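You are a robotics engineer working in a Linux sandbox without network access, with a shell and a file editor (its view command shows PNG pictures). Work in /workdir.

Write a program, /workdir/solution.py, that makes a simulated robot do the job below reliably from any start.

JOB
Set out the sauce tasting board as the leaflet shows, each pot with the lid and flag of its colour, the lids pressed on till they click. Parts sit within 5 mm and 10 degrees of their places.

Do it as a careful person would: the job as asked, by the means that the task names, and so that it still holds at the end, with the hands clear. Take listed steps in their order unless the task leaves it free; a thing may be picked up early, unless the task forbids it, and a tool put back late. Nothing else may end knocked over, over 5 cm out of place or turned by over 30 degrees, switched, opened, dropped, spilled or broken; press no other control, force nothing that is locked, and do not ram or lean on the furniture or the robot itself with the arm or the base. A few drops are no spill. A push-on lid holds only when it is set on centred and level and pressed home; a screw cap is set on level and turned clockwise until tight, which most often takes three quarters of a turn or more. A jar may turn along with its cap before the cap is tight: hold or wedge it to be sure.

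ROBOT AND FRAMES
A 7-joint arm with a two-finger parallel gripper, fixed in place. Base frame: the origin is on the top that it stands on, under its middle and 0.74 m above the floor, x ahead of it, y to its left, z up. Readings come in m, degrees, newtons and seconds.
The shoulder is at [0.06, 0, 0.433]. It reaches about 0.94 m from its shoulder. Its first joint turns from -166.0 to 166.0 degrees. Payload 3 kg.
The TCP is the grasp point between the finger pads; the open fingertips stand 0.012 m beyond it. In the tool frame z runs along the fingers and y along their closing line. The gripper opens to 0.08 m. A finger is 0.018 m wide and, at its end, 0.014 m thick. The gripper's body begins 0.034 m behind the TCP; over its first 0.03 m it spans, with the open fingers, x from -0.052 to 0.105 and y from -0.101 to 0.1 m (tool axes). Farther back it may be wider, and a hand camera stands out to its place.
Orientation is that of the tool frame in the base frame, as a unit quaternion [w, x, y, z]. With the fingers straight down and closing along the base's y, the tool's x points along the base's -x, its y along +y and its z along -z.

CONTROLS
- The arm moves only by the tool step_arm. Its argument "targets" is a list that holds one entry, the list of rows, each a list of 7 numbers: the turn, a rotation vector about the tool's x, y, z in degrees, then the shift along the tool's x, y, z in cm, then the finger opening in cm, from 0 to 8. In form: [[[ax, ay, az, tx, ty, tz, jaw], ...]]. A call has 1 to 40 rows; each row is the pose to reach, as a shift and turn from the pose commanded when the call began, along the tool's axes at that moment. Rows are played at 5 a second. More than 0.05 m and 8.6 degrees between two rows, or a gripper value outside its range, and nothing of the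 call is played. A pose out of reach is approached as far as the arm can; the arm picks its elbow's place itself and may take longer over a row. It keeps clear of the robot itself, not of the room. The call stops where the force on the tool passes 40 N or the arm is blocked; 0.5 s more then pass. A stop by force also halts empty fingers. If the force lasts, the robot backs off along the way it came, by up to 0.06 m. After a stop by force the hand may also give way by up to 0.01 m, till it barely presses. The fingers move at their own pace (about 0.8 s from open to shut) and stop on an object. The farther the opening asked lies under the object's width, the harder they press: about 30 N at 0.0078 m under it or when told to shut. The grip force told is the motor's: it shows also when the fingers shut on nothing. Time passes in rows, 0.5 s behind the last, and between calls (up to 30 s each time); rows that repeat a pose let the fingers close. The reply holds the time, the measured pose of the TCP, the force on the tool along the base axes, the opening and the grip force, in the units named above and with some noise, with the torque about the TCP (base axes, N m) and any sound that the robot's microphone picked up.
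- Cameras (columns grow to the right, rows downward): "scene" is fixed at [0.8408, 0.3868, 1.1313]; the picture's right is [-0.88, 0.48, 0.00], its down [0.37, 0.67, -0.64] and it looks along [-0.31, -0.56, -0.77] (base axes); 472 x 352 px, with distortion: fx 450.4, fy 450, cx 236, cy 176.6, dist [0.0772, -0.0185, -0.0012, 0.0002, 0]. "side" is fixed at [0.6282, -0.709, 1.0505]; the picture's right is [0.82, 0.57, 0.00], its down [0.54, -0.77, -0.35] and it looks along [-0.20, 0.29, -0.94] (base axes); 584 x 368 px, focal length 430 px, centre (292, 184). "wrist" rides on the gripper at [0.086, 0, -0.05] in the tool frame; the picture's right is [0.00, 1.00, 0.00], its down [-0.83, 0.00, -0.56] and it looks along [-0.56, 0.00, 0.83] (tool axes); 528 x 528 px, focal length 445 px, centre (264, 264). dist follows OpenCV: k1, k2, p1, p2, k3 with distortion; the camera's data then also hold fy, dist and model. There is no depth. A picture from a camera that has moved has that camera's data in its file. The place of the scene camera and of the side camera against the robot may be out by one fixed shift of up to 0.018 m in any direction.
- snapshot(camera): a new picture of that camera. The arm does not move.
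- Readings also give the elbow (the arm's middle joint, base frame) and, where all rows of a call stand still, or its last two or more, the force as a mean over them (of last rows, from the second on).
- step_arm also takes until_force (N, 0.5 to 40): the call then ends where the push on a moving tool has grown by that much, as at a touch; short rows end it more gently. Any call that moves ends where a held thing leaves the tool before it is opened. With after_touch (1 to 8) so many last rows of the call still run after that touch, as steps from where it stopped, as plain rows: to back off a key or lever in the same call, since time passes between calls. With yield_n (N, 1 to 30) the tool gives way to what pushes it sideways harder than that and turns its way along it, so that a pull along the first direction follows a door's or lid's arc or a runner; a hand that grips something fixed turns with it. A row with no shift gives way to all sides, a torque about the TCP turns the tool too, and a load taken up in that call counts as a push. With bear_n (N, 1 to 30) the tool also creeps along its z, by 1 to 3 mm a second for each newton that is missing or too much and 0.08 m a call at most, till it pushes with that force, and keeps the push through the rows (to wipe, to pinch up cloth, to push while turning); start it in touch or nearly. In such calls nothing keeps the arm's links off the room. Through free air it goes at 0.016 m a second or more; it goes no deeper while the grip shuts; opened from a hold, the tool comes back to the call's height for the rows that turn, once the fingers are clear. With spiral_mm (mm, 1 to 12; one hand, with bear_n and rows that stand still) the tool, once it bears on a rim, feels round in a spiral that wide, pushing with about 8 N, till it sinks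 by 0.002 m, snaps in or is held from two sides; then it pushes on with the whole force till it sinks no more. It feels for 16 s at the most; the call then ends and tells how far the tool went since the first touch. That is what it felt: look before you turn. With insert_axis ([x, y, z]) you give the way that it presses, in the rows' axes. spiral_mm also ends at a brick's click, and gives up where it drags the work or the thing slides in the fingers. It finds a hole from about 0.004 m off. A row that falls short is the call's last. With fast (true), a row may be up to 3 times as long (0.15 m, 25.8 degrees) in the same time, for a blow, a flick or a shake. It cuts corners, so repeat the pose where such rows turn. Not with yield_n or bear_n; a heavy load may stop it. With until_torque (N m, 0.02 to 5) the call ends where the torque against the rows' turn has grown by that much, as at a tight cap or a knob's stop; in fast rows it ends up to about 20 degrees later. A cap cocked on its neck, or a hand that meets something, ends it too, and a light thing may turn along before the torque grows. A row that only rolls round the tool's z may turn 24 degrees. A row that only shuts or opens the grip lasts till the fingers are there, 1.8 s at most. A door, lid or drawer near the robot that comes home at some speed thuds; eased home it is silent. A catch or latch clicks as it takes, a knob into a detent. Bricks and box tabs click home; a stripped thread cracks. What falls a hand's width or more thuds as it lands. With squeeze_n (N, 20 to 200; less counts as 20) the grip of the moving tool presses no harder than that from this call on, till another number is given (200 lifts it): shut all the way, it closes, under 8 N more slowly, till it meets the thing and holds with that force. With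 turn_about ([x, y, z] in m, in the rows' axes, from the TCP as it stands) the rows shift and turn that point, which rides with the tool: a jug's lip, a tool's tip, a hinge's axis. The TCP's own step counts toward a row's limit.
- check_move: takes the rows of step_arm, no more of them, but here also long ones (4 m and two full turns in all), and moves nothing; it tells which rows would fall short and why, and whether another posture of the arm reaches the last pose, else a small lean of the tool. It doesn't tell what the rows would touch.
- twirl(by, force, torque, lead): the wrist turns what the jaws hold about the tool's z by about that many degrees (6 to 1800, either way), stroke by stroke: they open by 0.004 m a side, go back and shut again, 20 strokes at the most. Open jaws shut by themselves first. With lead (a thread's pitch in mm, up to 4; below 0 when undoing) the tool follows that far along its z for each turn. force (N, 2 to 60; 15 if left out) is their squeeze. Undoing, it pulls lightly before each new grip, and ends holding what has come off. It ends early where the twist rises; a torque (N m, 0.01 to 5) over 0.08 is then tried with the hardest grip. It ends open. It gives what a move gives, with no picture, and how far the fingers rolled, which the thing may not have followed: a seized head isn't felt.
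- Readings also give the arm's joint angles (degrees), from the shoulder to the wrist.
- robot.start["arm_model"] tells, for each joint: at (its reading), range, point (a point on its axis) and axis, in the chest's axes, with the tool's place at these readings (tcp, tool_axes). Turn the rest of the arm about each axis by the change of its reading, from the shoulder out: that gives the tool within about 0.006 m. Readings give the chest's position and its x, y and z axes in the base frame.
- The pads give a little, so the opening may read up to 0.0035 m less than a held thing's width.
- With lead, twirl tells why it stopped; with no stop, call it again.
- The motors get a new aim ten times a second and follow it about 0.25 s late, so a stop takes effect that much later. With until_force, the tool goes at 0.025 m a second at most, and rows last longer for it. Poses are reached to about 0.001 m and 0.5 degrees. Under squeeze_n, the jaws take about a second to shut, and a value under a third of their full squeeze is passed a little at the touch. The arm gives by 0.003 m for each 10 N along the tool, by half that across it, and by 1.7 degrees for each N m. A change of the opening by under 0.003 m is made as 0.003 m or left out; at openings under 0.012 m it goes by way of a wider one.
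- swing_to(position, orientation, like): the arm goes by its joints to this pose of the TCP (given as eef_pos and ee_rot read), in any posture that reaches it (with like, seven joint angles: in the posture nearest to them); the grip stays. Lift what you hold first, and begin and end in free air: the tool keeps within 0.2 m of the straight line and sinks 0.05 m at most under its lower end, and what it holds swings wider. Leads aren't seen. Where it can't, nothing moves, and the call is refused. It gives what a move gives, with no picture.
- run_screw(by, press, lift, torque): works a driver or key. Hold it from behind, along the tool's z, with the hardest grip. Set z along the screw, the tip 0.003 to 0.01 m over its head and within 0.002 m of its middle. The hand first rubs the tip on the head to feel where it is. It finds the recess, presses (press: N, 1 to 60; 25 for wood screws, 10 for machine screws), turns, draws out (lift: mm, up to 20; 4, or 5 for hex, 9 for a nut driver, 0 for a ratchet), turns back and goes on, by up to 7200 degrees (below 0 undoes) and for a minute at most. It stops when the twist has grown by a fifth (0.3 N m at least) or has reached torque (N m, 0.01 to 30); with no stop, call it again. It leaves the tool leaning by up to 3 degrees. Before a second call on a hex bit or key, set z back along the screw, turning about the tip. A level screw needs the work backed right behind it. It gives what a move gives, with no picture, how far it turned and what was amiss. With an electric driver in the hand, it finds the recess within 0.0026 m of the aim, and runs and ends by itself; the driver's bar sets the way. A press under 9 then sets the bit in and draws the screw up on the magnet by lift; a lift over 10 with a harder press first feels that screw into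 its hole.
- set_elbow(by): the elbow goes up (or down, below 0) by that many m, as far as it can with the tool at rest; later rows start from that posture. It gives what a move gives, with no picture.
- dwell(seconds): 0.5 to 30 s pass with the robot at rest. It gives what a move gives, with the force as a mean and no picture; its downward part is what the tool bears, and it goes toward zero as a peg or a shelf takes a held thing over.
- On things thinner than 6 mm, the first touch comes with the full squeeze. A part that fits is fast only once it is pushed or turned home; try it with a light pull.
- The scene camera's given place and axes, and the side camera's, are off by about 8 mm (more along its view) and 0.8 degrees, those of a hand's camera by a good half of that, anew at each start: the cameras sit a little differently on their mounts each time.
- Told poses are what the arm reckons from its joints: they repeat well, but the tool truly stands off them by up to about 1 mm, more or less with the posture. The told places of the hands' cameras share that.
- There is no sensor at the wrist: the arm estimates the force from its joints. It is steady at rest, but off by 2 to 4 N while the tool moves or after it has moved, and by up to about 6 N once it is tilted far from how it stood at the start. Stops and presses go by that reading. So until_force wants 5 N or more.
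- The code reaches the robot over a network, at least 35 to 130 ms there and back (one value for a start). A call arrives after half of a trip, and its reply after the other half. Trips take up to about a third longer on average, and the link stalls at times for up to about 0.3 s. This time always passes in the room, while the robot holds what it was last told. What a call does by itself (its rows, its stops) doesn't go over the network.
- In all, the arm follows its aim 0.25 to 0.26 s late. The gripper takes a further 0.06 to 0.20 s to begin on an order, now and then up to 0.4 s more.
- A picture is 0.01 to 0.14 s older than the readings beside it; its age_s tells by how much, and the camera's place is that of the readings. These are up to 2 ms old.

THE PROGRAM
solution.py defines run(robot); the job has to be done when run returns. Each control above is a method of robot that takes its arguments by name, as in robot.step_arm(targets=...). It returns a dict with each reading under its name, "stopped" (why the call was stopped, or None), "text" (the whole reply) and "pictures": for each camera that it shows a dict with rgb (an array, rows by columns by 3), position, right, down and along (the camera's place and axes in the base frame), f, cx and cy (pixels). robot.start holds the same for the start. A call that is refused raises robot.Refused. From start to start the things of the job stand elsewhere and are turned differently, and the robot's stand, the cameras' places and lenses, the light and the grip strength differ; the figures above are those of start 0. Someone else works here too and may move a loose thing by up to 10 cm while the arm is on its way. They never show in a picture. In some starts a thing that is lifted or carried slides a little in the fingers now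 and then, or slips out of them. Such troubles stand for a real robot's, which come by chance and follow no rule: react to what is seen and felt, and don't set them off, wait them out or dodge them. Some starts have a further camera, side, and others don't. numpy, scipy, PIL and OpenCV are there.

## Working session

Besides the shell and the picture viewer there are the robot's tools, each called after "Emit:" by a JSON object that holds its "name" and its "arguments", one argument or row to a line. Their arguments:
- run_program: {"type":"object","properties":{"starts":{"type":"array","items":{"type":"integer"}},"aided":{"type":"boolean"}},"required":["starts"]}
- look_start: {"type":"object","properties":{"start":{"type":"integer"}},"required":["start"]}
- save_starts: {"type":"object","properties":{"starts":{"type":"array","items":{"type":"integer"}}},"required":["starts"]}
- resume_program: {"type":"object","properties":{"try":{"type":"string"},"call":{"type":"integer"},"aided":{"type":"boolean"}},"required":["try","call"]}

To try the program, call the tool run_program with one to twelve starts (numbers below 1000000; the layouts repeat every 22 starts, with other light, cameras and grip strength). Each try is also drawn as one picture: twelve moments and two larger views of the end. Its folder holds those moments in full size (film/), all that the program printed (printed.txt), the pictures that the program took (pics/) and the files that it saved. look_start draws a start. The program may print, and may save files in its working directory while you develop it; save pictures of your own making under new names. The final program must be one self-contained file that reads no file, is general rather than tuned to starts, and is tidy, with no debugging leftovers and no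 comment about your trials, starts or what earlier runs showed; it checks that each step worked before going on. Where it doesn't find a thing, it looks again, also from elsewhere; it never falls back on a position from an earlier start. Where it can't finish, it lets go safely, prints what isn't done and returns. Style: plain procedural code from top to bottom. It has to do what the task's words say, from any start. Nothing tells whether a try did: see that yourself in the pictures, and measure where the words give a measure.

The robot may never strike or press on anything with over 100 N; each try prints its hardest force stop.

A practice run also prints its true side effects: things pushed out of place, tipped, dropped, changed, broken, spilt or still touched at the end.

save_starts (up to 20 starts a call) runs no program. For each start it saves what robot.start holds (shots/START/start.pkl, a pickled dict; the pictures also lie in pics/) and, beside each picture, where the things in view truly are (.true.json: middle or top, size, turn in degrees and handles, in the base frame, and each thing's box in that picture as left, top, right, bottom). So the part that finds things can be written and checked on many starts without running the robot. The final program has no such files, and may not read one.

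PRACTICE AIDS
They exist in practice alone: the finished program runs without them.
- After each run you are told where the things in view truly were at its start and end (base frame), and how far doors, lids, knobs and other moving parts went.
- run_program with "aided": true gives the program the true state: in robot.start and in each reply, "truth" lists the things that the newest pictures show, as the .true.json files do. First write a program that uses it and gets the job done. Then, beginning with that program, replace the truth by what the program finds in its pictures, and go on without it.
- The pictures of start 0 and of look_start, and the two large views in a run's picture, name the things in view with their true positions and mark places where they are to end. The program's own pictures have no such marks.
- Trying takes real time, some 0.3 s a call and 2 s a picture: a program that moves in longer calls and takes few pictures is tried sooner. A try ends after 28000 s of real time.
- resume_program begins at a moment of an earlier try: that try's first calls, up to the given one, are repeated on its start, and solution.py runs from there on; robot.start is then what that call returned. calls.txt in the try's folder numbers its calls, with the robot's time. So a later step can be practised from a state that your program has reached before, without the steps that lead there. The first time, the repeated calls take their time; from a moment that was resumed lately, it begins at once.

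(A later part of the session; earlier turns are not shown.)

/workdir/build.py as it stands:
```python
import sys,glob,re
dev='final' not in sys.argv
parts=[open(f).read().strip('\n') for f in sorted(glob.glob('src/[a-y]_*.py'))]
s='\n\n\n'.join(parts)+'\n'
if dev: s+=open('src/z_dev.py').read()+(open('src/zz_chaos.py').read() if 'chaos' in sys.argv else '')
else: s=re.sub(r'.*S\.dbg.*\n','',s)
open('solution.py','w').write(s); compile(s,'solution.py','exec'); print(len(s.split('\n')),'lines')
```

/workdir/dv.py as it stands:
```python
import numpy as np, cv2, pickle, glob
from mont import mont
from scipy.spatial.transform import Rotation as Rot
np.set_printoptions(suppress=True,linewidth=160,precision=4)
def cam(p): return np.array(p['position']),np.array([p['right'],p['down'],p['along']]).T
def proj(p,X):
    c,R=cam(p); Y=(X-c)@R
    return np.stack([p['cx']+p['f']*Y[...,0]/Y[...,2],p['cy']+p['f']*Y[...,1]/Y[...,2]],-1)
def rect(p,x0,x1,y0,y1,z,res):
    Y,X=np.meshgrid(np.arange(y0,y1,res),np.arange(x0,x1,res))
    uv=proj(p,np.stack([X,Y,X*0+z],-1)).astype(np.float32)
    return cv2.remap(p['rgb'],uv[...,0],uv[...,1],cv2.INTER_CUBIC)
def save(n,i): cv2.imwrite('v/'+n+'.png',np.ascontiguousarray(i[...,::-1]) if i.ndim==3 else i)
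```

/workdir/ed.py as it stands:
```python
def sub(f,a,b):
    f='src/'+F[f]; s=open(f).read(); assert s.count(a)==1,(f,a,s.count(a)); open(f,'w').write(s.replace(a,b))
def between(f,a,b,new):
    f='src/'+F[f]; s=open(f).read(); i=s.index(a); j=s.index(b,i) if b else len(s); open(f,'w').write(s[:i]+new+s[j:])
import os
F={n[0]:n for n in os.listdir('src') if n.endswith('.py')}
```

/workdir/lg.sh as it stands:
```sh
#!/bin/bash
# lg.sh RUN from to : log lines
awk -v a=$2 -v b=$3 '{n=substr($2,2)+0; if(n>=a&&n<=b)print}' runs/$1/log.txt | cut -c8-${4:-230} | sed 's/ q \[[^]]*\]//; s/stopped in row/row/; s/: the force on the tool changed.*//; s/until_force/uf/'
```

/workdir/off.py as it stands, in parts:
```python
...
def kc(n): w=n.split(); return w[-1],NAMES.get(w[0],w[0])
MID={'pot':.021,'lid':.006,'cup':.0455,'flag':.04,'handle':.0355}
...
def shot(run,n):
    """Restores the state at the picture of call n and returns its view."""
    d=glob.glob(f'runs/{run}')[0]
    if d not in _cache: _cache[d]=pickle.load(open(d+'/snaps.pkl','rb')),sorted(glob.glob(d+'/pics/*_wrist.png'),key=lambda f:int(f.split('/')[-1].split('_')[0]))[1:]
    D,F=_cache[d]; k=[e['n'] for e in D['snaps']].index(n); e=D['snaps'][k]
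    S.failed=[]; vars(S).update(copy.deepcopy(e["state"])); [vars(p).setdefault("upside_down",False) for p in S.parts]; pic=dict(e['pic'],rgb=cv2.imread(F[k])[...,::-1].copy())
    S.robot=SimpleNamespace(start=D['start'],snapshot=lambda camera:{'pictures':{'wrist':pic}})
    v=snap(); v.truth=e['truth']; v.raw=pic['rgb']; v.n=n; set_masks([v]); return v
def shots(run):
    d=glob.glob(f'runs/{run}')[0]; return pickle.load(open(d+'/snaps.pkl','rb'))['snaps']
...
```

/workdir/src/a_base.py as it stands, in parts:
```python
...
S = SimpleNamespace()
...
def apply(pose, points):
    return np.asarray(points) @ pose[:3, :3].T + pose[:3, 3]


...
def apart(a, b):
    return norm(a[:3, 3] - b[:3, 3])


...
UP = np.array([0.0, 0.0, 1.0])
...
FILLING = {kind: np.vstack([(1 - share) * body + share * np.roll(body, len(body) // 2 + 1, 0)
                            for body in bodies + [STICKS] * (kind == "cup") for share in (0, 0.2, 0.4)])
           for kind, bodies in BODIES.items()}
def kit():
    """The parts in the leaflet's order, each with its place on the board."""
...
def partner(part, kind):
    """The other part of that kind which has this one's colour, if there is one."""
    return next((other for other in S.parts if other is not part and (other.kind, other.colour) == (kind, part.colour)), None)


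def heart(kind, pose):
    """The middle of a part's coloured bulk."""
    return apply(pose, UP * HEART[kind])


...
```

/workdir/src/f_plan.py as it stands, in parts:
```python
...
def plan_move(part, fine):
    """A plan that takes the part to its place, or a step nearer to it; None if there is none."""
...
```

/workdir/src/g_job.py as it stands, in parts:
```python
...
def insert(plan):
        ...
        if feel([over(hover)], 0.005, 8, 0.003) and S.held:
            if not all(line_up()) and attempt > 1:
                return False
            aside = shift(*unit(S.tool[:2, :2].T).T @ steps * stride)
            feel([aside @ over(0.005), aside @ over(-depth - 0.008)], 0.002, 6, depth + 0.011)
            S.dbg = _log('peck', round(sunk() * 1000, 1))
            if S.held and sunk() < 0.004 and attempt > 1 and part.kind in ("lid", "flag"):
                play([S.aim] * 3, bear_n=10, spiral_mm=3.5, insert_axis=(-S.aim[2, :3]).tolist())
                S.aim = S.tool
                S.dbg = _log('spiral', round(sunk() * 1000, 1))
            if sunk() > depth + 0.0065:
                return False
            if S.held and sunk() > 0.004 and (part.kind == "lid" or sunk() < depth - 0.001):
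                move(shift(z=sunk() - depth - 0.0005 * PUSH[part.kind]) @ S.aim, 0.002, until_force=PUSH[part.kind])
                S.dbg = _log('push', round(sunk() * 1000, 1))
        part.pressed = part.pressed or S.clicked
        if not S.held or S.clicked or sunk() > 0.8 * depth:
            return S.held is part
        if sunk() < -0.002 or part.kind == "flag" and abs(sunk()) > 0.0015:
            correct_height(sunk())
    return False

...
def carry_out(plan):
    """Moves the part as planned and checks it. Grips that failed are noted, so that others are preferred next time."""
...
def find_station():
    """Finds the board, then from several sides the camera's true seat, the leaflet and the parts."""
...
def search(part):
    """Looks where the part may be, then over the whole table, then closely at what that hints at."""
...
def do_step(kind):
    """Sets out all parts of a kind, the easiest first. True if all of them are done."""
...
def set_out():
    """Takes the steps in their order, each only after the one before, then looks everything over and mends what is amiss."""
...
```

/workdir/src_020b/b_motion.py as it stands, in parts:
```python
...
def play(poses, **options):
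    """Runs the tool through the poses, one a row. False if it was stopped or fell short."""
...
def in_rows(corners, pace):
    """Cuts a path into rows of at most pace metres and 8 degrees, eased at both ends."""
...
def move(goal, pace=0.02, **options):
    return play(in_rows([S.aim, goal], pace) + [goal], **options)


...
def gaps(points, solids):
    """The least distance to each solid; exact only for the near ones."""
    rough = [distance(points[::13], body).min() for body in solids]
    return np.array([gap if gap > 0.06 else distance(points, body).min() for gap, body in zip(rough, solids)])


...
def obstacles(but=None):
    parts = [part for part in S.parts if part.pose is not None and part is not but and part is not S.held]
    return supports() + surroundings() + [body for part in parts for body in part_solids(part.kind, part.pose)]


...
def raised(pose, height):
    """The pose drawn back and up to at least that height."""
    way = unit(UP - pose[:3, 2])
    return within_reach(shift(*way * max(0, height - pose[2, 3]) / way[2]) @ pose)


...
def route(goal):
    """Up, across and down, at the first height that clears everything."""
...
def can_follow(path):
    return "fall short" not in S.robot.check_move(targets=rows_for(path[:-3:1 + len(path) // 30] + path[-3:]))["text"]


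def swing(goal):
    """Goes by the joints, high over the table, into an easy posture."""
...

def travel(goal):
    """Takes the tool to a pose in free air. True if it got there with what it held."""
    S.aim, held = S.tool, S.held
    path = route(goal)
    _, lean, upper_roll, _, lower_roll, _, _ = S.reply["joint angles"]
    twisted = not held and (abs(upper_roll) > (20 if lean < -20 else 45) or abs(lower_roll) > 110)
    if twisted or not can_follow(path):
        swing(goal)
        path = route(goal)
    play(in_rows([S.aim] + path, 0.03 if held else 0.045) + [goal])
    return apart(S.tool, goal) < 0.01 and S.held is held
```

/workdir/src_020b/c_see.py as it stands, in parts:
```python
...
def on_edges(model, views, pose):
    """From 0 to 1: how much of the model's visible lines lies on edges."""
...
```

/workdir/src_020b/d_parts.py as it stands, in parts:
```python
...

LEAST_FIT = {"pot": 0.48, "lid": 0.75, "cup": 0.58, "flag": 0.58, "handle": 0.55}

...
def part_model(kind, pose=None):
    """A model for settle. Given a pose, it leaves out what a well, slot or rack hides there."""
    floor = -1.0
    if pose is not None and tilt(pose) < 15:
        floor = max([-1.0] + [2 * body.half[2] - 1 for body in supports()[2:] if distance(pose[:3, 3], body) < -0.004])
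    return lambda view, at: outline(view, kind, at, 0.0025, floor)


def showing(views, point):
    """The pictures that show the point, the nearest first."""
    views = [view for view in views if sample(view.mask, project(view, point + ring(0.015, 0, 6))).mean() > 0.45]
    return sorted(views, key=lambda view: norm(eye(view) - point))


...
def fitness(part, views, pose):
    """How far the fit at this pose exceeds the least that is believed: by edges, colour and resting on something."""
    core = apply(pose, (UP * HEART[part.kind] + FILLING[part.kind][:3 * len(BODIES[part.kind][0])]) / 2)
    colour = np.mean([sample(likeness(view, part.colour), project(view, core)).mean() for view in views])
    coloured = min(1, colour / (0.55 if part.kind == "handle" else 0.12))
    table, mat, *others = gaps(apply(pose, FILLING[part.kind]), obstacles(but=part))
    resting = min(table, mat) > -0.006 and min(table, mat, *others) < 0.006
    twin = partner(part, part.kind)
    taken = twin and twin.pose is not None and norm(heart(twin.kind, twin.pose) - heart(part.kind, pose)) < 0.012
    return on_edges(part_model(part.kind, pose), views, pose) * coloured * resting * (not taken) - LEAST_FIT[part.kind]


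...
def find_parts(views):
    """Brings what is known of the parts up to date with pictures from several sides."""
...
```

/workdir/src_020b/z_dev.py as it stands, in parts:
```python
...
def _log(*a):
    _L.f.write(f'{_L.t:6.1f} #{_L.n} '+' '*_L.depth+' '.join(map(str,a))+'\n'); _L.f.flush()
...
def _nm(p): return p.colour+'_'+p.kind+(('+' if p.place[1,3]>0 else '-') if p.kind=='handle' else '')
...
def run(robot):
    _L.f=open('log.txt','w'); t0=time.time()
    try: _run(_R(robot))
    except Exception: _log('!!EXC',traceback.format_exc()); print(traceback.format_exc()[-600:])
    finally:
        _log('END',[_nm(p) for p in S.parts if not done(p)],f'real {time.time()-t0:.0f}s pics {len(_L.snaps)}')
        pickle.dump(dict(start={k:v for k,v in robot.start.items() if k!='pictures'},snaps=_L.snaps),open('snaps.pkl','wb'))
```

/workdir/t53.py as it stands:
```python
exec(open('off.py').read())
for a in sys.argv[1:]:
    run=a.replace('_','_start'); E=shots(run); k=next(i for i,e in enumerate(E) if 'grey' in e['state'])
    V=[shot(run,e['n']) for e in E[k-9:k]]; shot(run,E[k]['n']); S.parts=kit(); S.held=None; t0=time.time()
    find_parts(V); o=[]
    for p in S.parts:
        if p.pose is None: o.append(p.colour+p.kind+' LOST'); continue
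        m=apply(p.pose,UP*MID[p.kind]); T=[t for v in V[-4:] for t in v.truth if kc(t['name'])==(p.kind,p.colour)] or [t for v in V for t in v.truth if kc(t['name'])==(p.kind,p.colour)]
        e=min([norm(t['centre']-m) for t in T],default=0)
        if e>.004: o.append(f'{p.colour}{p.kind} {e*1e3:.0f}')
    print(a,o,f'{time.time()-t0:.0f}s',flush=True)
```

View /workdir/v/a.png

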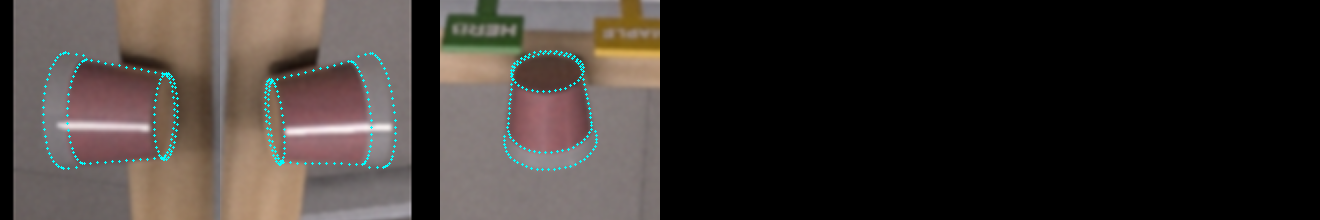

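```bash
cd /workdir && grep -E '#(33[1-9]|34[0-4]) ' runs/021_start104/log.txt | grep ' \. step' | sed -E 's/F \[[^]]*\]//' | cut -c1-170; for s in 100 101 103 107 110 111; do echo $s; grep -E 'step_.*\[23[6-9]\.[0-9] -(3[89]|4[01])\.[0-9] (7|11)' runs/021_start$s/log.txt | sed -E 's/F \[[^]]*\]//' | cut -c1-140 | tail -2; done; grep -h 'blocked' runs/01[89]*/log.txt runs/02*/log.txt | sed -E 's/F \[[^]]*\]//' | cut -c1-190 | head -20
```

```text
 646.6 #331  . step_ 7  [300.8 -205.6 145.1]  w25.9 q [-79 16 38 154 -40 40 -184]  
 649.7 #334   . step_ 7  [263.5 -17.4 125.2]  w25.9 q [-46 16 43 166 -53 43 -124]  
 653.4 #337  . step_ 14 {'until_force': 9} [238.3 -38.7 75.8]  w25.9 q [-42 29 29 163 -74 42 -111]  
 655.7 #338  . step_ 7 {'squeeze_n': 60} [238.3 -38.7 75.8]  w13.0 q [-42 29 29 163 -74 42 -111]  
 657.7 #339  . step_ 7  [238.6 -39.3 115.3]  w13.0 q [-45 17 36 168 -62 40 -121]  
 660.2 #341    . step_ 25  [243.5 -40.0 124.6]  w13.0 q [-40 12 33 170 -56 39 -126] !STOP stopped in row 3: the arm was blocked (arm near the robot's body); the commanded
 662.1 #342   . step_ 6  [242.8 -39.7 139.6]  w13.0 q [-33 6 29 172 -46 38 -133] !STOP stopped in row 4: the arm was blocked (arm near the robot's body); the commanded po
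 668.0 #344    . step_ 24  [266.2 -562.4 154.4]  w13.0 q [-78 42 2 98 23 62 -103]  
100
101
 637.9 #317  . step_ 7 {'squeeze_n': 60} [237.5 -39.1 76.1]  w12.8 q [11 24 -14 166 -51 22 -124]  
 639.7 #318  . step_ 6  [237.2 -38.9 115.4]  w12.8 q [9 12 -11 171 -46 30 -131]  
103
 609.4 #326  . step_ 7 {'squeeze_n': 60} [238.1 -39.9 75.5]  w13.1 q [-36 25 16 165 -68 27 -127]  
 611.2 #327  . step_ 6  [238.4 -39.6 114.5]  w13.1 q [-40 13 25 171 -52 29 -140]  
107
 569.2 #294  . step_ 7 {'squeeze_n': 60} [238.7 -39.5 73.7]  w13.0 q [-6 25 -0 164 -62 28 -118]  
 571.3 #295  . step_ 7  [238.2 -39.5 113.6]  w13.0 q [-9 13 4 170 -52 32 -127]  
110
 618.1 #323  . step_ 7 {'squeeze_n': 60} [239.1 -39.5 75.5]  w12.9 q [7 24 -11 166 -54 24 -122]  
 619.9 #324  . step_ 6  [238.1 -39.4 114.9]  w12.9 q [4 13 -8 171 -48 30 -130]  
111
 595.5 #316  . step_ 7 {'squeeze_n': 60} [236.3 -39.2 75.2]  w12.9 q [-35 28 23 163 -73 40 -112]  
 597.2 #317  . step_ 6  [236.8 -39.3 115.6]  w12.9 q [-38 15 30 169 -60 39 -122]  
 735.5 #313  . step_ 11  [378.5 78.4 392.0]  w80.0 q [60 -60 -47 162 -44 64 -164] !STOP stopped in row 11: the arm was blocked; the commanded pose is now the measured one 
 763.1 #333  . step_ 17  [319.1 -72.1 411.5]  w80.0 q [47 -62 -52 150 -32 98 -14] !STOP stopped in row 8: the arm was blocked; the commanded pose is now the measured one 
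 660.2 #341    . step_ 25  [243.5 -40.0 124.6]  w13.0 q [-40 12 33 170 -56 39 -126] !STOP stopped in row 3: the arm was blocked (arm near the robot's body); the commanded pose is now the mea
 662.1 #342   . step_ 6  [242.8 -39.7 139.6]  w13.0 q [-33 6 29 172 -46 38 -133] !STOP stopped in row 4: the arm was blocked (arm near the robot's body); the commanded pose is now the measur
```

```bash
cd /workdir && for a in "108 117 132" "108 293 322" "109 49 63" "111 317 362" "100 309 345"; do set -- $a; echo "== $a"; ./lg.sh 021_start$1 $2 $3 170 | grep -v -E '\. step|\. fit (yel|red|ora|gre).*_(pot|flag) 1 |\. fit.*lid 1 0|see_board' ; done
```

```text
== 108 117 132
#119  !confirm yellow_lid -0.70 LOST was at [428 -143 16] tilt 0  
#128  . fit yellow_lid 19 0.19 at [488 -203 17] tilt 1
#128  . fit black_handle- 1 0.19 at [287 -121 46] tilt 1
#128  . fit black_handle+ 1 0.16 at [286 -37 47] tilt 10
#128 find_parts 3 lost: []
#128 == PLAN green_lid final cost 0.2 lean 14,0 
#132  confirm green_lid 0.13 at [487 34 13] tilt 14 moved [0.8 1.9 -0.1]  
== 108 293 322
#293  confirm orange_cup 0.11 at [276 -288 67] tilt 0 moved [-0.3 -0.1 -0.1] inplace 
#293 == PLAN green_cup PARK cost 13.2 lean 20,22 
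#297  !confirm green_cup -0.08 LOST was at [292 -785 24] tilt 88  
#307  . fit green_cup 31 0.05 at [291 -785 20] tilt 87
#307 find_parts 3 lost: []
#307 == PLAN green_cup PARK cost 15.1 lean 21,22 
#311  confirm green_cup 0.05 at [291 -785 22] tilt 87 moved [0.2 0.3 -0.0]  
#317  see_held [-0.8 -0.9 0.8][0.1 -1.3 0.3] [0.75, 0.65, 0.76, -0.04, 0.05] at [485 -151 61] tilt 84
#321  confirm green_cup 0.16 at [485 -150 32] tilt 86 moved [-2.0 0.3 0.2]  
#321 == PLAN green_cup PARK cost 7.2 lean 26,60 
== 109 49 63
#51  !confirm orange_pot -0.44 LOST was at [316 -735 31] tilt 0  
#60  . fit green_cup 1 0.19 at [164 -754 20] tilt 85
#60  . fit orange_pot 32 0.33 at [374 -686 32] tilt 5
#60 find_parts 3 lost: []
#60 == PLAN orange_pot final cost 0.0 lean 5,0 
== 111 317 362
#319    !lose black_handle-
#319   !travel failed
#319  !insert black_handle- pecks -1 
#331  . fit black_handle- 1 -0.55 at [286 -55 38] tilt 3
#331  . fit black_handle- 1 -0.53 at [250 -66 45] tilt 1
#331  . fit black_handle- 1 -0.55 at [281 -168 32] tilt 3
#331  . fit black_handle- 1 -0.55 at [303 -194 -11] tilt 7
#331  . fit black_handle- 1 -0.52 at [251 -169 49] tilt 4
#331  . fit black_handle- 1 -0.55 at [239 -198 -44] tilt 9
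#331  . fit black_handle- 1 -0.44 at [295 -117 63] tilt 4
#331  . fit black_handle- 1 -0.45 at [277 -114 63] tilt 2
#331  . fit black_handle- 1 -0.37 at [278 -58 57] tilt 1
#331  . fit black_handle+ 1 0.17 at [276 -204 58] tilt 1
#331  . fit black_handle- 894 0.10 at [268 -27 28] tilt 84
#331 find_parts 3 lost: []
#331 == PLAN black_handle- PARK cost 23.7 lean 29,29 
#336  confirm black_handle- 0.02 at [269 -28 25] tilt 76 moved [0.7 -0.6 0.6]  
#343  see_held [0.7 2.2 -1.8][-2.3 -0.2 -1.8] [0.42, 0.4, 0.43, 0.34, 0.37] at [440 -147 57] tilt 77
#347  !confirm black_handle- -0.11 LOST was at [441 -150 25] tilt 72  
#356  . fit black_handle- 1 -0.55 at [443 -192 -27] tilt 2
#356  . fit black_handle- 1 -0.55 at [436 -110 -26] tilt 5
#356  . fit black_handle- 1 -0.55 at [303 -193 -9] tilt 3
#356  . fit black_handle- 1 -0.55 at [284 -126 33] tilt 5
#356  . fit black_handle- 1 -0.55 at [425 -205 -30] tilt 6
#356  . fit black_handle- 1 -0.55 at [420 -249 34] tilt 1
#356  . fit black_handle- 1 -0.55 at [326 -171 54] tilt 5
#356  . fit black_handle- 894 0.14 at [439 -150 17] tilt 88
#356 find_parts 3 lost: []
#356 == PLAN black_handle- final cost 7.6 lean 51,36 
#360  confirm black_handle- 0.10 at [439 -151 17] tilt 88 moved [0.6 -1.1 0.6]  
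== 100 309 345
#311  !lose black_handle-
#323  . fit orange_cup 1 0.10 at [227 -289 68] tilt 1
#323  . fit black_handle- 1 -0.55 at [241 -59 47] tilt 5
#323  . fit black_handle- 1 -0.55 at [235 -72 37] tilt 1
#323  . fit black_handle- 1 -0.49 at [324 -98 57] tilt 4
#323  . fit black_handle- 1 -0.43 at [240 -142 63] tilt 1
#323  . fit black_handle- 1 -0.44 at [245 -142 64] tilt 0
#323  . fit black_handle- 1 -0.55 at [286 -181 33] tilt 4
#323  . fit black_handle- 1 -0.52 at [249 -185 41] tilt 1
#323  . fit black_handle- 1 -0.43 at [249 -140 64] tilt 4
#323  . fit black_handle+ 1 0.16 at [238 -36 46] tilt 9
#323  . fit black_handle- 894 0.13 at [243 -95 28] tilt 85
#323 find_parts 3 lost: []
#323 == PLAN black_handle+ final cost 6.8 lean 28,33 
#327  !confirm black_handle+ -0.05 LOST was at [238 -36 46] tilt 9  
#334  swing
#336   . swing   [353.4 -154.1 299.7] F [0 -1 2] w79.9  
#338  . fit black_handle- 1 0.20 at [246 -95 30] tilt 88
#338  . fit black_handle+ 1 0.25 at [238 -40 45] tilt 1
#338 find_parts 3 lost: []
#338 == PLAN black_handle+ final cost 8.5 lean 42,42 
#342  confirm black_handle+ 0.16 at [237 -40 46] tilt 0 moved [-1.3 0.4 -0.0]  
```

```bash
cd /workdir && cat > e1.py <<'EOF'
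exec(open('ed.py').read())
sub('d','''    table, mat, *others = gaps(apply(pose, FILLING[part.kind]), obstacles(but=part))
    resting = min(table, mat) > -0.006 and min(table, mat, *others) < 0.006
    twin = partner(part, part.kind)
    taken = twin and twin.pose is not None and norm(heart(twin.kind, twin.pose) - heart(part.kind, pose)) < 0.012
    return on_edges(part_model(part.kind, pose), views, pose) * coloured * resting * (not taken) - LEAST_FIT[part.kind]
''','''    points, centre, twin = apply(pose, FILLING[part.kind]), heart(part.kind, pose), partner(part, part.kind)
    table, mat, *others = gaps(points, obstacles(but=part))
    _, _, leaflet = gaps(points, S.beside)
    resting = min(table, mat, leaflet + 0.008) > -0.006 and min(table, mat, *others) < 0.006
    taken = twin and twin.pose is not None and norm(heart(twin.kind, twin.pose) - centre) < 0.012
    possible = resting and not taken and len(showing(views, centre)) > 1
    return on_edges(part_model(part.kind, pose), views, pose) * coloured * possible - LEAST_FIT[part.kind]
''')
between('b','def travel(goal):',None,'''def travel(goal):
    """Takes the tool to a pose in free air, anew where the arm shied from its own body. True if it got there with what it held."""
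    held = S.held
    for _ in range(3):
        S.aim = S.tool
        path = route(goal)
        _, lean, upper_roll, _, lower_roll, _, _ = S.reply["joint angles"]
        twisted = not held and (abs(upper_roll) > (20 if lean < -20 else 45) or abs(lower_roll) > 110)
        if twisted or not can_follow(path):
            swing(goal)
            path = route(goal)
        play(in_rows([S.aim] + path, 0.03 if held else 0.045) + [goal])
        if S.held is not held or "robot's body" not in (S.reply["stopped"] or ""):
            break
    return apart(S.tool, goal) < 0.01 and S.held is held
''')
sub('g','''    S.aim = S.tool
    try:
        move(raised(S.aim, 0.4), 0.04)
        if find_station():
            set_out()
''','''    S.aim, rest = S.tool, raised(S.tool, 0.4)
    try:
        move(rest, 0.04)
        if find_station():
            set_out()
            travel(rest)
''')
EOF
python3 e1.py && python3 build.py && sed -i 's/e=min(\[norm(t\[.centre.\]-m) for t in T\],default=0)/e=min([norm(t["centre"]-m) for t in T or TR.get((p.kind,p.colour),[])],default=0)/' t53.py && ls runs/021_start109 && head -c 600 runs/021_start109/printed.txt
```

```text
1637 lines
calls.txt
film
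film.png
log.txt
pics
printed.txt
snaps.pkl
solution.py
Not done: red pot, yellow lid, orange lid, red lid, green lid, yellow flag, orange flag, red flag, green flag, green cup, orange cup, black handle, black handle
```

```bash
cd /workdir && cat > t53.py <<'EOF'
exec(open('off.py').read())
fit0=fit
def fit(part,views,poses,reach):
    r=fit0(part,views,poses,reach); FL.append((part,)+r); return r
for a in sys.argv[1:]:
    run=a.replace('_','_start'); E=shots(run); k=next(i for i,e in enumerate(E) if 'grey' in e['state']); FL=[]
    V=[shot(run,e['n']) for e in E[k-9:k]]; shot(run,E[k]['n']); old=S.parts; S.parts=kit(); S.held=None; t0=time.time()
    find_parts(V); o=[]
    for p in S.parts:
        if p.pose is None: o.append(p.colour+p.kind+' LOST'); continue
        m=apply(p.pose,UP*MID[p.kind]); T=[t['centre'] for v in V for t in v.truth if kc(t['name'])==(p.kind,p.colour)] or [apply(q.pose,UP*MID[q.kind]) for q in old if (q.kind,q.colour)==(p.kind,p.colour) and q.pose is not None]
        e=min([norm(t-m) for t in T],default=9)
        if e>.004: o.append(f'{p.colour}{p.kind} ERR{e*1e3:.0f}')
        mine=[(s,q) for w,s,q in FL if w is p and q is not None]; best=max(s for s,q in mine); riv=max([s for s,q in mine if min(norm(apply(q,UP*MID[p.kind])-t) for t in T+[m])>.04],default=-1)
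        if best<.1 or riv>-.15: o.append(f'{p.colour[0]}{p.kind}:{best:.2f}/{riv:.2f}')
    print(a,' '.join(o),f'{time.time()-t0:.0f}s',flush=True)
EOF
(timeout 560 python3 t53.py 021_{100..105} > o1.txt 2>&1 &) ; timeout 500 python3 t53.py 021_{106..111}; sleep 15; cat o1.txt
```

```text
021_106 rlid:0.09/-0.40 ocup:0.09/-0.26 25s
021_107  14s
021_108  14s
021_109 redpot ERR462 rpot:0.06/-0.24 gcup:0.09/-0.45 23s
021_110  15s
021_111 ypot:0.04/-0.45 19s
021_100 rlid:0.10/-0.21 18s
021_101 ypot:0.07/-0.44 olid:0.09/-0.23 22s
021_102  13s
021_103  15s
021_104  14s
021_105  16s
```

```bash
cd /workdir && cat > t56.py <<'EOF'
import re,glob,numpy as np,collections
np.set_printoptions(suppress=True,linewidth=170,precision=2)
for what in ('fit','confirm'):
  G=collections.defaultdict(list); B=collections.defaultdict(list)
  for f in glob.glob('runs/01[89]*/log.txt')+glob.glob('runs/020*/log.txt'):
    for l in open(f):
        m=re.search(r'#(\d+) .*[. !]'+what+r' \w+_([a-z]+)\S* (?:\d+ )?(-?\d\.\d+) (?:LOST was )?at \[(.*?)\] tilt (\d+) err \[(.*?)\] ttilt (\S+)',l)
        if m:
            e=np.linalg.norm([float(x) for x in m[6].split()]); k=m[2],int(m[5])>45; dt=abs(float(m[5])-float(m[7])); dt=min(dt,180-dt) if m[2]=='lid' else dt
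            if e<3.5 and dt<8: G[k].append(float(m[3]))
            elif e>8 or dt>20: B[k].append((float(m[3]),f.split('/')[1].replace('start','')+':'+m[1],round(e),round(dt)))
  for k in sorted(G): print(what,k,len(G[k]),np.percentile(G[k],[0,1,5,25,50]),'bad',sorted(B[k])[::-1][:4])
EOF
python3 t56.py
```

```text
fit ('cup', False) 211 [0.05 0.07 0.09 0.11 0.14] bad [(-0.13, '018_0:32', 180, 15), (-0.14, '020_52:31', 161, 82), (-0.15, '019_18:35', 260, 4), (-0.15, '018_18:36', 260, 4)]
fit ('cup', True) 47 [0.   0.   0.04 0.07 0.12] bad [(-0.15, '018_20:300', 192, 3), (-0.18, '018_20:300', 229, 4), (-0.18, '018_20:300', 228, 2), (-0.25, '020_52:31', 321, 5)]
fit ('flag', False) 594 [0.05 0.11 0.14 0.17 0.18] bad [(-0.03, '020_57:552', 138, 35), (-0.09, '020_57:552', 137, 39), (-0.13, '020_57:415', 74, 11), (-0.19, '020_57:425', 75, 7)]
fit ('flag', True) 49 [0.11 0.13 0.15 0.23 0.24] bad [(-0.0, '020_57:678', 57, 33), (-0.01, '020_57:542', 48, 28), (-0.03, '020_57:303', 48, 27), (-0.04, '020_57:383', 48, 29)]
fit ('handle', False) 228 [0.14 0.15 0.17 0.2  0.23] bad [(0.04, '020_55:34', 8, 4), (-0.16, '020_50:504', 25, 12), (-0.17, '020_50:504', 24, 12), (-0.18, '020_63:554', 34, 11)]
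fit ('handle', True) 10 [0.03 0.03 0.05 0.09 0.11] bad [(0.11, '020_55:828', 160, 43), (0.04, '020_50:564', 25, 52), (0.04, '020_50:480', 25, 52), (0.03, '020_63:554', 32, 141)]
fit ('lid', False) 673 [-0.02  0.08  0.14  0.17  0.18] bad [(0.18, '020_52:210', 1, 49), (0.16, '020_62:208', 2, 48), (-0.06, '020_62:1045', 332, 13), (-0.13, '020_62:976', 331, 33)]
fit ('pot', False) 214 [0.14 0.14 0.21 0.26 0.3 ] bad [(-0.08, '018_16:32', 822, 64), (-0.11, '020_55:34', 389, 59), (-0.17, '020_55:34', 458, 63), (-0.22, '020_50:534', 1540, 161)]
fit ('pot', True) 15 [0.05 0.05 0.06 0.07 0.11] bad [(-0.02, '020_50:343', 1206, 112), (-0.09, '020_50:204', 1388, 50), (-0.1, '020_50:480', 1388, 50), (-0.11, '020_50:480', 1410, 111)]
confirm ('cup', False) 133 [-0.01  0.01  0.04  0.08  0.11] bad [(-0.18, '018_18:309', 9, 0), (-0.49, '018_18:335', 12, 91), (-0.5, '018_16:312', 18, 0), (-0.58, '020_52:746', 99, 0)]
confirm ('cup', True) 36 [-0.07 -0.06 -0.02  0.03  0.07] bad []
confirm ('flag', False) 253 [-0.05 -0.03  0.    0.04  0.08] bad []
confirm ('flag', True) 7 [0.09 0.09 0.1  0.12 0.15] bad []
confirm ('handle', False) 95 [0.12 0.13 0.14 0.18 0.21] bad []
confirm ('handle', True) 7 [0.1  0.1  0.11 0.15 0.16] bad []
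confirm ('lid', False) 277 [0.04 0.09 0.1  0.12 0.12] bad [(0.08, '020_62:249', 1, 48), (0.07, '020_52:312', 8, 0), (0.06, '020_55:555', 8, 0), (0.06, '020_55:532', 9, 0)]
confirm ('pot', False) 264 [-0.08  0.03  0.07  0.15  0.21] bad [(-0.43, '020_50:60', 66, 26), (-0.45, '020_44:57', 62, 0), (-0.45, '018_9:52', 75, 0)]
confirm ('pot', True) 24 [0.03 0.03 0.05 0.07 0.11] bad []
```

```bash
cd /workdir && grep -H -E 'fit \w+_pot [0-9]+ -0\.(0|1|2[0-4])' runs/01[89]*/log.txt runs/02*/log.txt | sed -E 's/runs\///; s/\/log.txt: *[0-9.]+//; s/ +\. fit//' | cut -c1-110 | awk '{k=$1 $3 $7 $8; if(!(k in s)){s[k]=1; print}}' | head -40
```

```text
018_start16 #32 red_pot 32 -0.08 at [174 177 36] tilt 19 err [-350.2 744.0 14.0] ttilt 83
018_start16 #32 red_pot 32 -0.20 at [83 -346 88] tilt 84 err [-440.7 221.1 65.7] ttilt 83
020_start50 #137 red_pot 32 -0.22 at [231 116 73] tilt 20 err [-845.9 1016.5 792.2] ttilt 180
020_start50 #137 red_pot 32 -0.21 at [85 -330 90] tilt 84 err [-992.4 570.8 809.0] ttilt 180
020_start50 #137 red_pot 149 -0.18 at [232 114 74] tilt 160 err [-845.2 1014.9 793.4] ttilt 180
020_start50 #137 red_pot 149 -0.21 at [89 -339 76] tilt 130 err [-988.3 562.4 795.0] ttilt 180
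020_start50 #204 red_pot 149 -0.09 at [91 -337 78] tilt 130 err [-985.9 564.2 797.2] ttilt 180
020_start50 #323 red_pot 32 -0.16 at [432 -270 33] tilt 82 err [-644.8 631.2 751.6] ttilt 180
020_start50 #323 red_pot 149 -0.19 at [436 -274 32] tilt 92 err [-641.1 626.8 750.6] ttilt 180
020_start50 #343 red_pot 149 -0.02 at [466 -185 35] tilt 68 err [-611.3 715.7 753.9] ttilt 180
020_start50 #480 red_pot 32 -0.22 at [231 115 73] tilt 20 err [-845.9 1016.1 792.3] ttilt 180
020_start50 #480 red_pot 32 -0.17 at [77 -318 78] tilt 81 err [-1000.4 583.0 797.2] ttilt 180
020_start50 #480 red_pot 32 -0.20 at [85 -331 91] tilt 78 err [-992.0 569.9 809.6] ttilt 180
020_start50 #480 red_pot 149 -0.11 at [83 -306 86] tilt 69 err [-993.8 594.6 804.6] ttilt 180
020_start50 #480 red_pot 149 -0.10 at [92 -337 80] tilt 130 err [-984.5 564.4 798.7] ttilt 180
020_start50 #480 red_pot 149 -0.17 at [220 -337 39] tilt 117 err [-857.0 564.3 757.8] ttilt 180
020_start50 #504 red_pot 32 -0.22 at [87 -230 74] tilt 17 err [-990.4 671.3 793.0] ttilt 180
020_start50 #534 red_pot 32 -0.22 at [233 111 77] tilt 19 err [-844.3 1012.4 795.8] ttilt 180
020_start50 #534 red_pot 149 -0.20 at [231 117 72] tilt 160 err [-846.4 1017.7 790.6] ttilt 180
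020_start50 #564 red_pot 32 -0.24 at [233 114 75] tilt 19 err [-844.0 1015.1 794.1] ttilt 180
020_start50 #564 red_pot 149 -0.17 at [232 116 73] tilt 162 err [-845.3 1017.4 791.9] ttilt 180
020_start55 #34 orange_pot 32 -0.21 at [299 -155 97] tilt 79 err [-303.2 273.2 73.7] ttilt 81
020_start55 #34 orange_pot 32 -0.17 at [357 -41 30] tilt 18 err [-245.0 386.9 7.1] ttilt 81
020_start55 #34 orange_pot 32 -0.11 at [500 -52 32] tilt 22 err [-101.8 375.7 8.6] ttilt 81
021_start109 #31 red_pot 32 -0.13 at [217 159 39] tilt 78
```

```bash
cd /workdir && cat > e1.py <<'EOF'
exec(open('ed.py').read())
sub('d','''LEAST_FIT = {"pot": 0.48, "lid": 0.75, "cup": 0.58,''','''LEAST_FIT = {"pot": 0.46, "lid": 0.75, "cup": 0.54,''')
sub('d','''    _, _, leaflet = gaps(points, S.beside)
    resting = min(table, mat, leaflet + 0.008) > -0.006 and''','''    _, food, leaflet = gaps(points, S.beside)
    resting = min(table, mat, food + 0.01, leaflet + 0.008) > -0.006 and''')
EOF
python3 e1.py; cp src/zz_chaos.py chaos_drop.py; cat > src/zz_chaos.py <<'EOF'

# dev only: turns lids over on purpose so that turning them back can be practised
_C=SimpleNamespace(forced=None)
_conf0=confirm; _play0=play
def confirm(p):
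    r=_conf0(p)
    if p is _C.forced: p.upside_down=True
    return r
_let0=let_go
def let_go(o): _C.forced=None; _let0(o)
def set_out():
    for part in S.parts: search(part)
    do_step('pot')
    for lid in S.parts[4:8][::2]:
        search(lid)
        if lid.pose is None: continue
        lid.upside_down=True; plan=plan_move(lid,False)
        if plan: _C.forced=lid; _log('!forced',_nm(lid)); carry_out(plan)
        if not plan or _C.forced: lid.upside_down=False
        _C.forced=None
    do_step('lid')
EOF
python3 build.py chaos
```

```text
1658 lines
```

Emit:
{"name": "run_program", "arguments": {
  "starts": [2,15,17,18],
  "aided": true
}}

```text
start 2: the program ran to its end; ended at 795 s after 386 calls; force stops 0; side effects: none; picture: runs/022_start2/film.png
truly, at the start (base frame, m): maple sauce pot middle [0.45, -0.722, 0.031], turned -170.0 degrees; yellow flag middle [0.44, -0.326, 0.05], turned 90.0 degrees; ginger sauce pot middle [0.319, -0.687, 0.031], turned 35.0 degrees; orange flag middle [0.44, -0.462, 0.05], turned 90.0 degrees; chilli sauce pot middle [0.504, -0.574, 0.027], turned -112.0 degrees; red flag middle [0.44, -0.258, 0.05], turned 90.0 degrees; herb sauce pot middle [0.156, -0.638, 0.027], turned -173.0 degrees; green flag middle [0.44, -0.394, 0.05], turned 90.0 degrees; celery cup middle [0.24, -0.597, 0.055], turned 90.0 degrees; carrot cup middle [0.208, -0.722, 0.055], turned -131.0 degrees; board handle middle [0.238, -0.12, 0.046], turned 90.0 degrees; board handle middle [0.238, -0.04, 0.046], turned 90.0 degrees; yellow pot lid middle [0.355, -0.123, 0.016], turned 90.0 degrees; orange pot lid middle [0.471, -0.165, 0.016], turned 145.0 degrees; red pot lid middle [0.355, -0.033, 0.016],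 turned 90.0 degrees; green pot lid middle [0.445, -0.001, 0.016], turned 147.0 degrees
truly, at the end (base frame, m): maple sauce pot middle [0.317, -0.468, 0.043], turned 67.0 degrees; yellow flag middle [0.44, -0.326, 0.05], turned 90.0 degrees; ginger sauce pot middle [0.316, -0.396, 0.043], turned 29.0 degrees; orange flag middle [0.44, -0.462, 0.05], turned 90.0 degrees; chilli sauce pot middle [0.317, -0.324, 0.043], turned 157.0 degrees; red flag middle [0.44, -0.258, 0.05], turned 90.0 degrees; herb sauce pot middle [0.318, -0.252, 0.043], turned -115.0 degrees; green flag middle [0.44, -0.394, 0.05], turned 90.0 degrees; celery cup middle [0.24, -0.597, 0.055], turned 90.0 degrees; carrot cup middle [0.208, -0.722, 0.055], turned -131.0 degrees; board handle middle [0.238, -0.12, 0.046], turned 90.0 degrees; board handle middle [0.238, -0.04, 0.046], turned 90.0 degrees; yellow pot lid middle [0.448, -0.157, 0.039], turned 121.0 degrees; orange pot lid middle [0.316, -0.396, 0.062], turned 84.0 degrees; red pot lid middle [0.409, -0.04, 0.016], turned -109.0 degrees; green pot lid middle [0.318, -0.252, 0.062], turned 72.0 degrees
Not done: yellow lid, red lid, yellow flag, orange flag, red flag, green flag, green cup, orange cup, black handle, black handle

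start 15: the program ran to its end; ended at 533 s after 277 calls; force stops 0; side effects: none; picture: runs/022_start15/film.png
truly, at the start (base frame, m): maple sauce pot middle [0.453, -0.725, 0.031], turned 48.0 degrees; yellow flag middle [0.44, -0.326, 0.05], turned 90.0 degrees; ginger sauce pot middle [0.33, -0.69, 0.031], turned 124.0 degrees; orange flag middle [0.44, -0.462, 0.05], turned 90.0 degrees; chilli sauce pot middle [0.468, -0.526, 0.031], turned 94.0 degrees; red flag middle [0.44, -0.258, 0.05], turned 90.0 degrees; herb sauce pot middle [0.387, -0.6, 0.031], turned -138.0 degrees; green flag middle [0.44, -0.394, 0.05], turned 90.0 degrees; celery cup middle [0.254, -0.616, 0.055], turned -92.0 degrees; carrot cup middle [0.23, -0.723, 0.055], turned -173.0 degrees; board handle middle [0.238, -0.12, 0.046], turned 90.0 degrees; board handle middle [0.238, -0.04, 0.046], turned 90.0 degrees; yellow pot lid middle [0.355, -0.123, 0.016], turned 90.0 degrees; orange pot lid middle [0.445, -0.123, 0.016], turned 90.0 degrees; red pot lid middle [0.368, -0.009, 0.016], turned 120.0 degrees; green pot lid middle [0.488, -0.036, 0.016], turned -20.0 degrees
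truly, at the end (base frame, m): maple sauce pot middle [0.319, -0.467, 0.043], turned -86.0 degrees; yellow flag middle [0.444, -0.325, 0.05], turned 89.0 degrees; ginger sauce pot middle [0.32, -0.395, 0.043], turned 101.0 degrees; orange flag middle [0.443, -0.461, 0.05], turned 89.0 degrees; chilli sauce pot middle [0.322, -0.322, 0.043], turned 86.0 degrees; red flag middle [0.445, -0.257, 0.05], turned 89.0 degrees; herb sauce pot middle [0.322, -0.25, 0.043], turned -108.0 degrees; green flag middle [0.443, -0.393, 0.05], turned 89.0 degrees; celery cup middle [0.255, -0.614, 0.055], turned -92.0 degrees; carrot cup middle [0.23, -0.72, 0.055], turned -173.0 degrees; board handle middle [0.244, -0.118, 0.046], turned 89.0 degrees; board handle middle [0.245, -0.038, 0.046], turned 89.0 degrees; yellow pot lid middle [0.319, -0.467, 0.062], turned -70.0 degrees; orange pot lid middle [0.32, -0.395, 0.062], turned 16.0 degrees; red pot lid middle [0.434, -0.052, 0.039], turned -76.0 degrees; green pot lid middle [0.322, -0.25, 0.062], turned -28.0 degrees
Not done: red lid, yellow flag, orange flag, red flag, green flag, green cup, orange cup, black handle, black handle

start 17: the program ran to its end; ended at 556 s after 274 calls; force stops 0; side effects: none; picture: runs/022_start17/film.png
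truly, at the start (base frame, m): maple sauce pot middle [0.393, -0.685, 0.031], turned -87.0 degrees; yellow flag middle [0.49, -0.326, 0.05], turned 90.0 degrees; ginger sauce pot middle [0.451, -0.529, 0.031], turned 98.0 degrees; orange flag middle [0.49, -0.462, 0.05], turned 90.0 degrees; chilli sauce pot middle [0.558, -0.367, 0.026], turned -16.0 degrees; red flag middle [0.49, -0.258, 0.05], turned 90.0 degrees; herb sauce pot middle [0.279, -0.693, 0.031], turned -99.0 degrees; green flag middle [0.49, -0.394, 0.05], turned 90.0 degrees; celery cup middle [0.29, -0.597, 0.055], turned 90.0 degrees; carrot cup middle [0.525, -0.585, 0.055], turned 120.0 degrees; board handle middle [0.288, -0.12, 0.046], turned 90.0 degrees; board handle middle [0.288, -0.04, 0.046], turned 90.0 degrees; yellow pot lid middle [0.386, -0.112, 0.016], turned 177.0 degrees; orange pot lid middle [0.534, -0.177, 0.016], turned -56.0 degrees; red pot lid middle [0.411, 0.031, 0.013], turned 116.0 degrees; green pot lid middle [0.518, 0.012, 0.014], turned -156.0 degrees
truly, at the end (base frame, m): maple sauce pot middle [0.366, -0.468, 0.043], turned -85.0 degrees; yellow flag middle [0.49, -0.326, 0.05], turned 90.0 degrees; ginger sauce pot middle [0.367, -0.396, 0.043], turned 46.0 degrees; orange flag middle [0.49, -0.462, 0.05], turned 90.0 degrees; chilli sauce pot middle [0.367, -0.324, 0.043], turned 136.0 degrees; red flag middle [0.49, -0.258, 0.05], turned 90.0 degrees; herb sauce pot middle [0.367, -0.252, 0.043], turned -34.0 degrees; green flag middle [0.49, -0.394, 0.05], turned 90.0 degrees; celery cup middle [0.29, -0.597, 0.055], turned 90.0 degrees; carrot cup middle [0.525, -0.585, 0.055], turned 120.0 degrees; board handle middle [0.288, -0.12, 0.046],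 turned 90.0 degrees; board handle middle [0.288, -0.04, 0.046], turned 90.0 degrees; yellow pot lid middle [0.486, -0.049, 0.039], turned 105.0 degrees; orange pot lid middle [0.367, -0.396, 0.062], turned -113.0 degrees; red pot lid middle [0.367, -0.324, 0.062], turned -168.0 degrees; green pot lid middle [0.367, -0.252, 0.062], turned -177.0 degrees
Not done: yellow lid, yellow flag, orange flag, red flag, green flag, green cup, orange cup, black handle, black handle

start 18: the program ran to its end; ended at 1500 s after 733 calls; force stops 0; side effects: none; picture: runs/022_start18/film.png
truly, at the start (base frame, m): maple sauce pot middle [0.41, -0.004, 0.031], turned -137.0 degrees; yellow flag middle [0.39, 0.324, 0.05], turned 90.0 degrees; ginger sauce pot middle [0.236, -0.063, 0.031], turned 74.0 degrees; orange flag middle [0.39, 0.188, 0.05], turned 90.0 degrees; chilli sauce pot middle [0.456, 0.158, 0.026], turned -63.0 degrees; red flag middle [0.39, 0.392, 0.05], turned 90.0 degrees; herb sauce pot middle [0.472, 0.258, 0.022], turned -88.0 degrees; green flag middle [0.39, 0.256, 0.05], turned 90.0 degrees; celery cup middle [0.215, 0.022, 0.055], turned -166.0 degrees; carrot cup middle [0.349, 0.174, 0.055], turned -6.0 degrees; board handle middle [0.188, 0.53, 0.046], turned 90.0 degrees; board handle middle [0.188, 0.61, 0.046], turned 90.0 degrees; yellow pot lid middle [0.32, 0.556, 0.016], turned 1.0 degrees; orange pot lid middle [0.447, 0.438, 0.014], turned 10.0 degrees; red pot lid middle [0.246, 0.682, 0.013], turned 156.0 degrees; green pot lid middle [0.366, 0.678, 0.014], turned 63.0 degrees
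truly, at the end (base frame, m): maple sauce pot middle [0.267, 0.183, 0.043], turned -27.0 degrees; yellow flag middle [0.39, 0.324, 0.05], turned 90.0 degrees; ginger sauce pot middle [0.267, 0.254, 0.043], turned -100.0 degrees; orange flag middle [0.39, 0.188, 0.05], turned 90.0 degrees; chilli sauce pot middle [0.267, 0.327, 0.043], turned -155.0 degrees; red flag middle [0.39, 0.392, 0.05], turned 90.0 degrees; herb sauce pot middle [0.266, 0.398, 0.043], turned 144.0 degrees; green flag middle [0.39, 0.256, 0.05], turned 90.0 degrees; celery cup middle [0.215, 0.022, 0.055], turned -166.0 degrees; carrot cup middle [0.349, 0.174, 0.055], turned -6.0 degrees; board handle middle [0.188, 0.53, 0.046], turned 90.0 degrees; board handle middle [0.188, 0.61, 0.046], turned 90.0 degrees; yellow pot lid middle [0.347, -0.047, 0.016], turned 97.0 degrees; orange pot lid middle [0.267, 0.254, 0.062], turned -63.0 degrees; red pot lid middle [0.322, 0.582, 0.039], turned -97.0 degrees; green pot lid middle [0.266, 0.398, 0.062], turned 61.0 degrees
Not done: yellow lid, red lid, yellow flag, orange flag, red flag, green flag, green cup, orange cup, black handle, black handle
```

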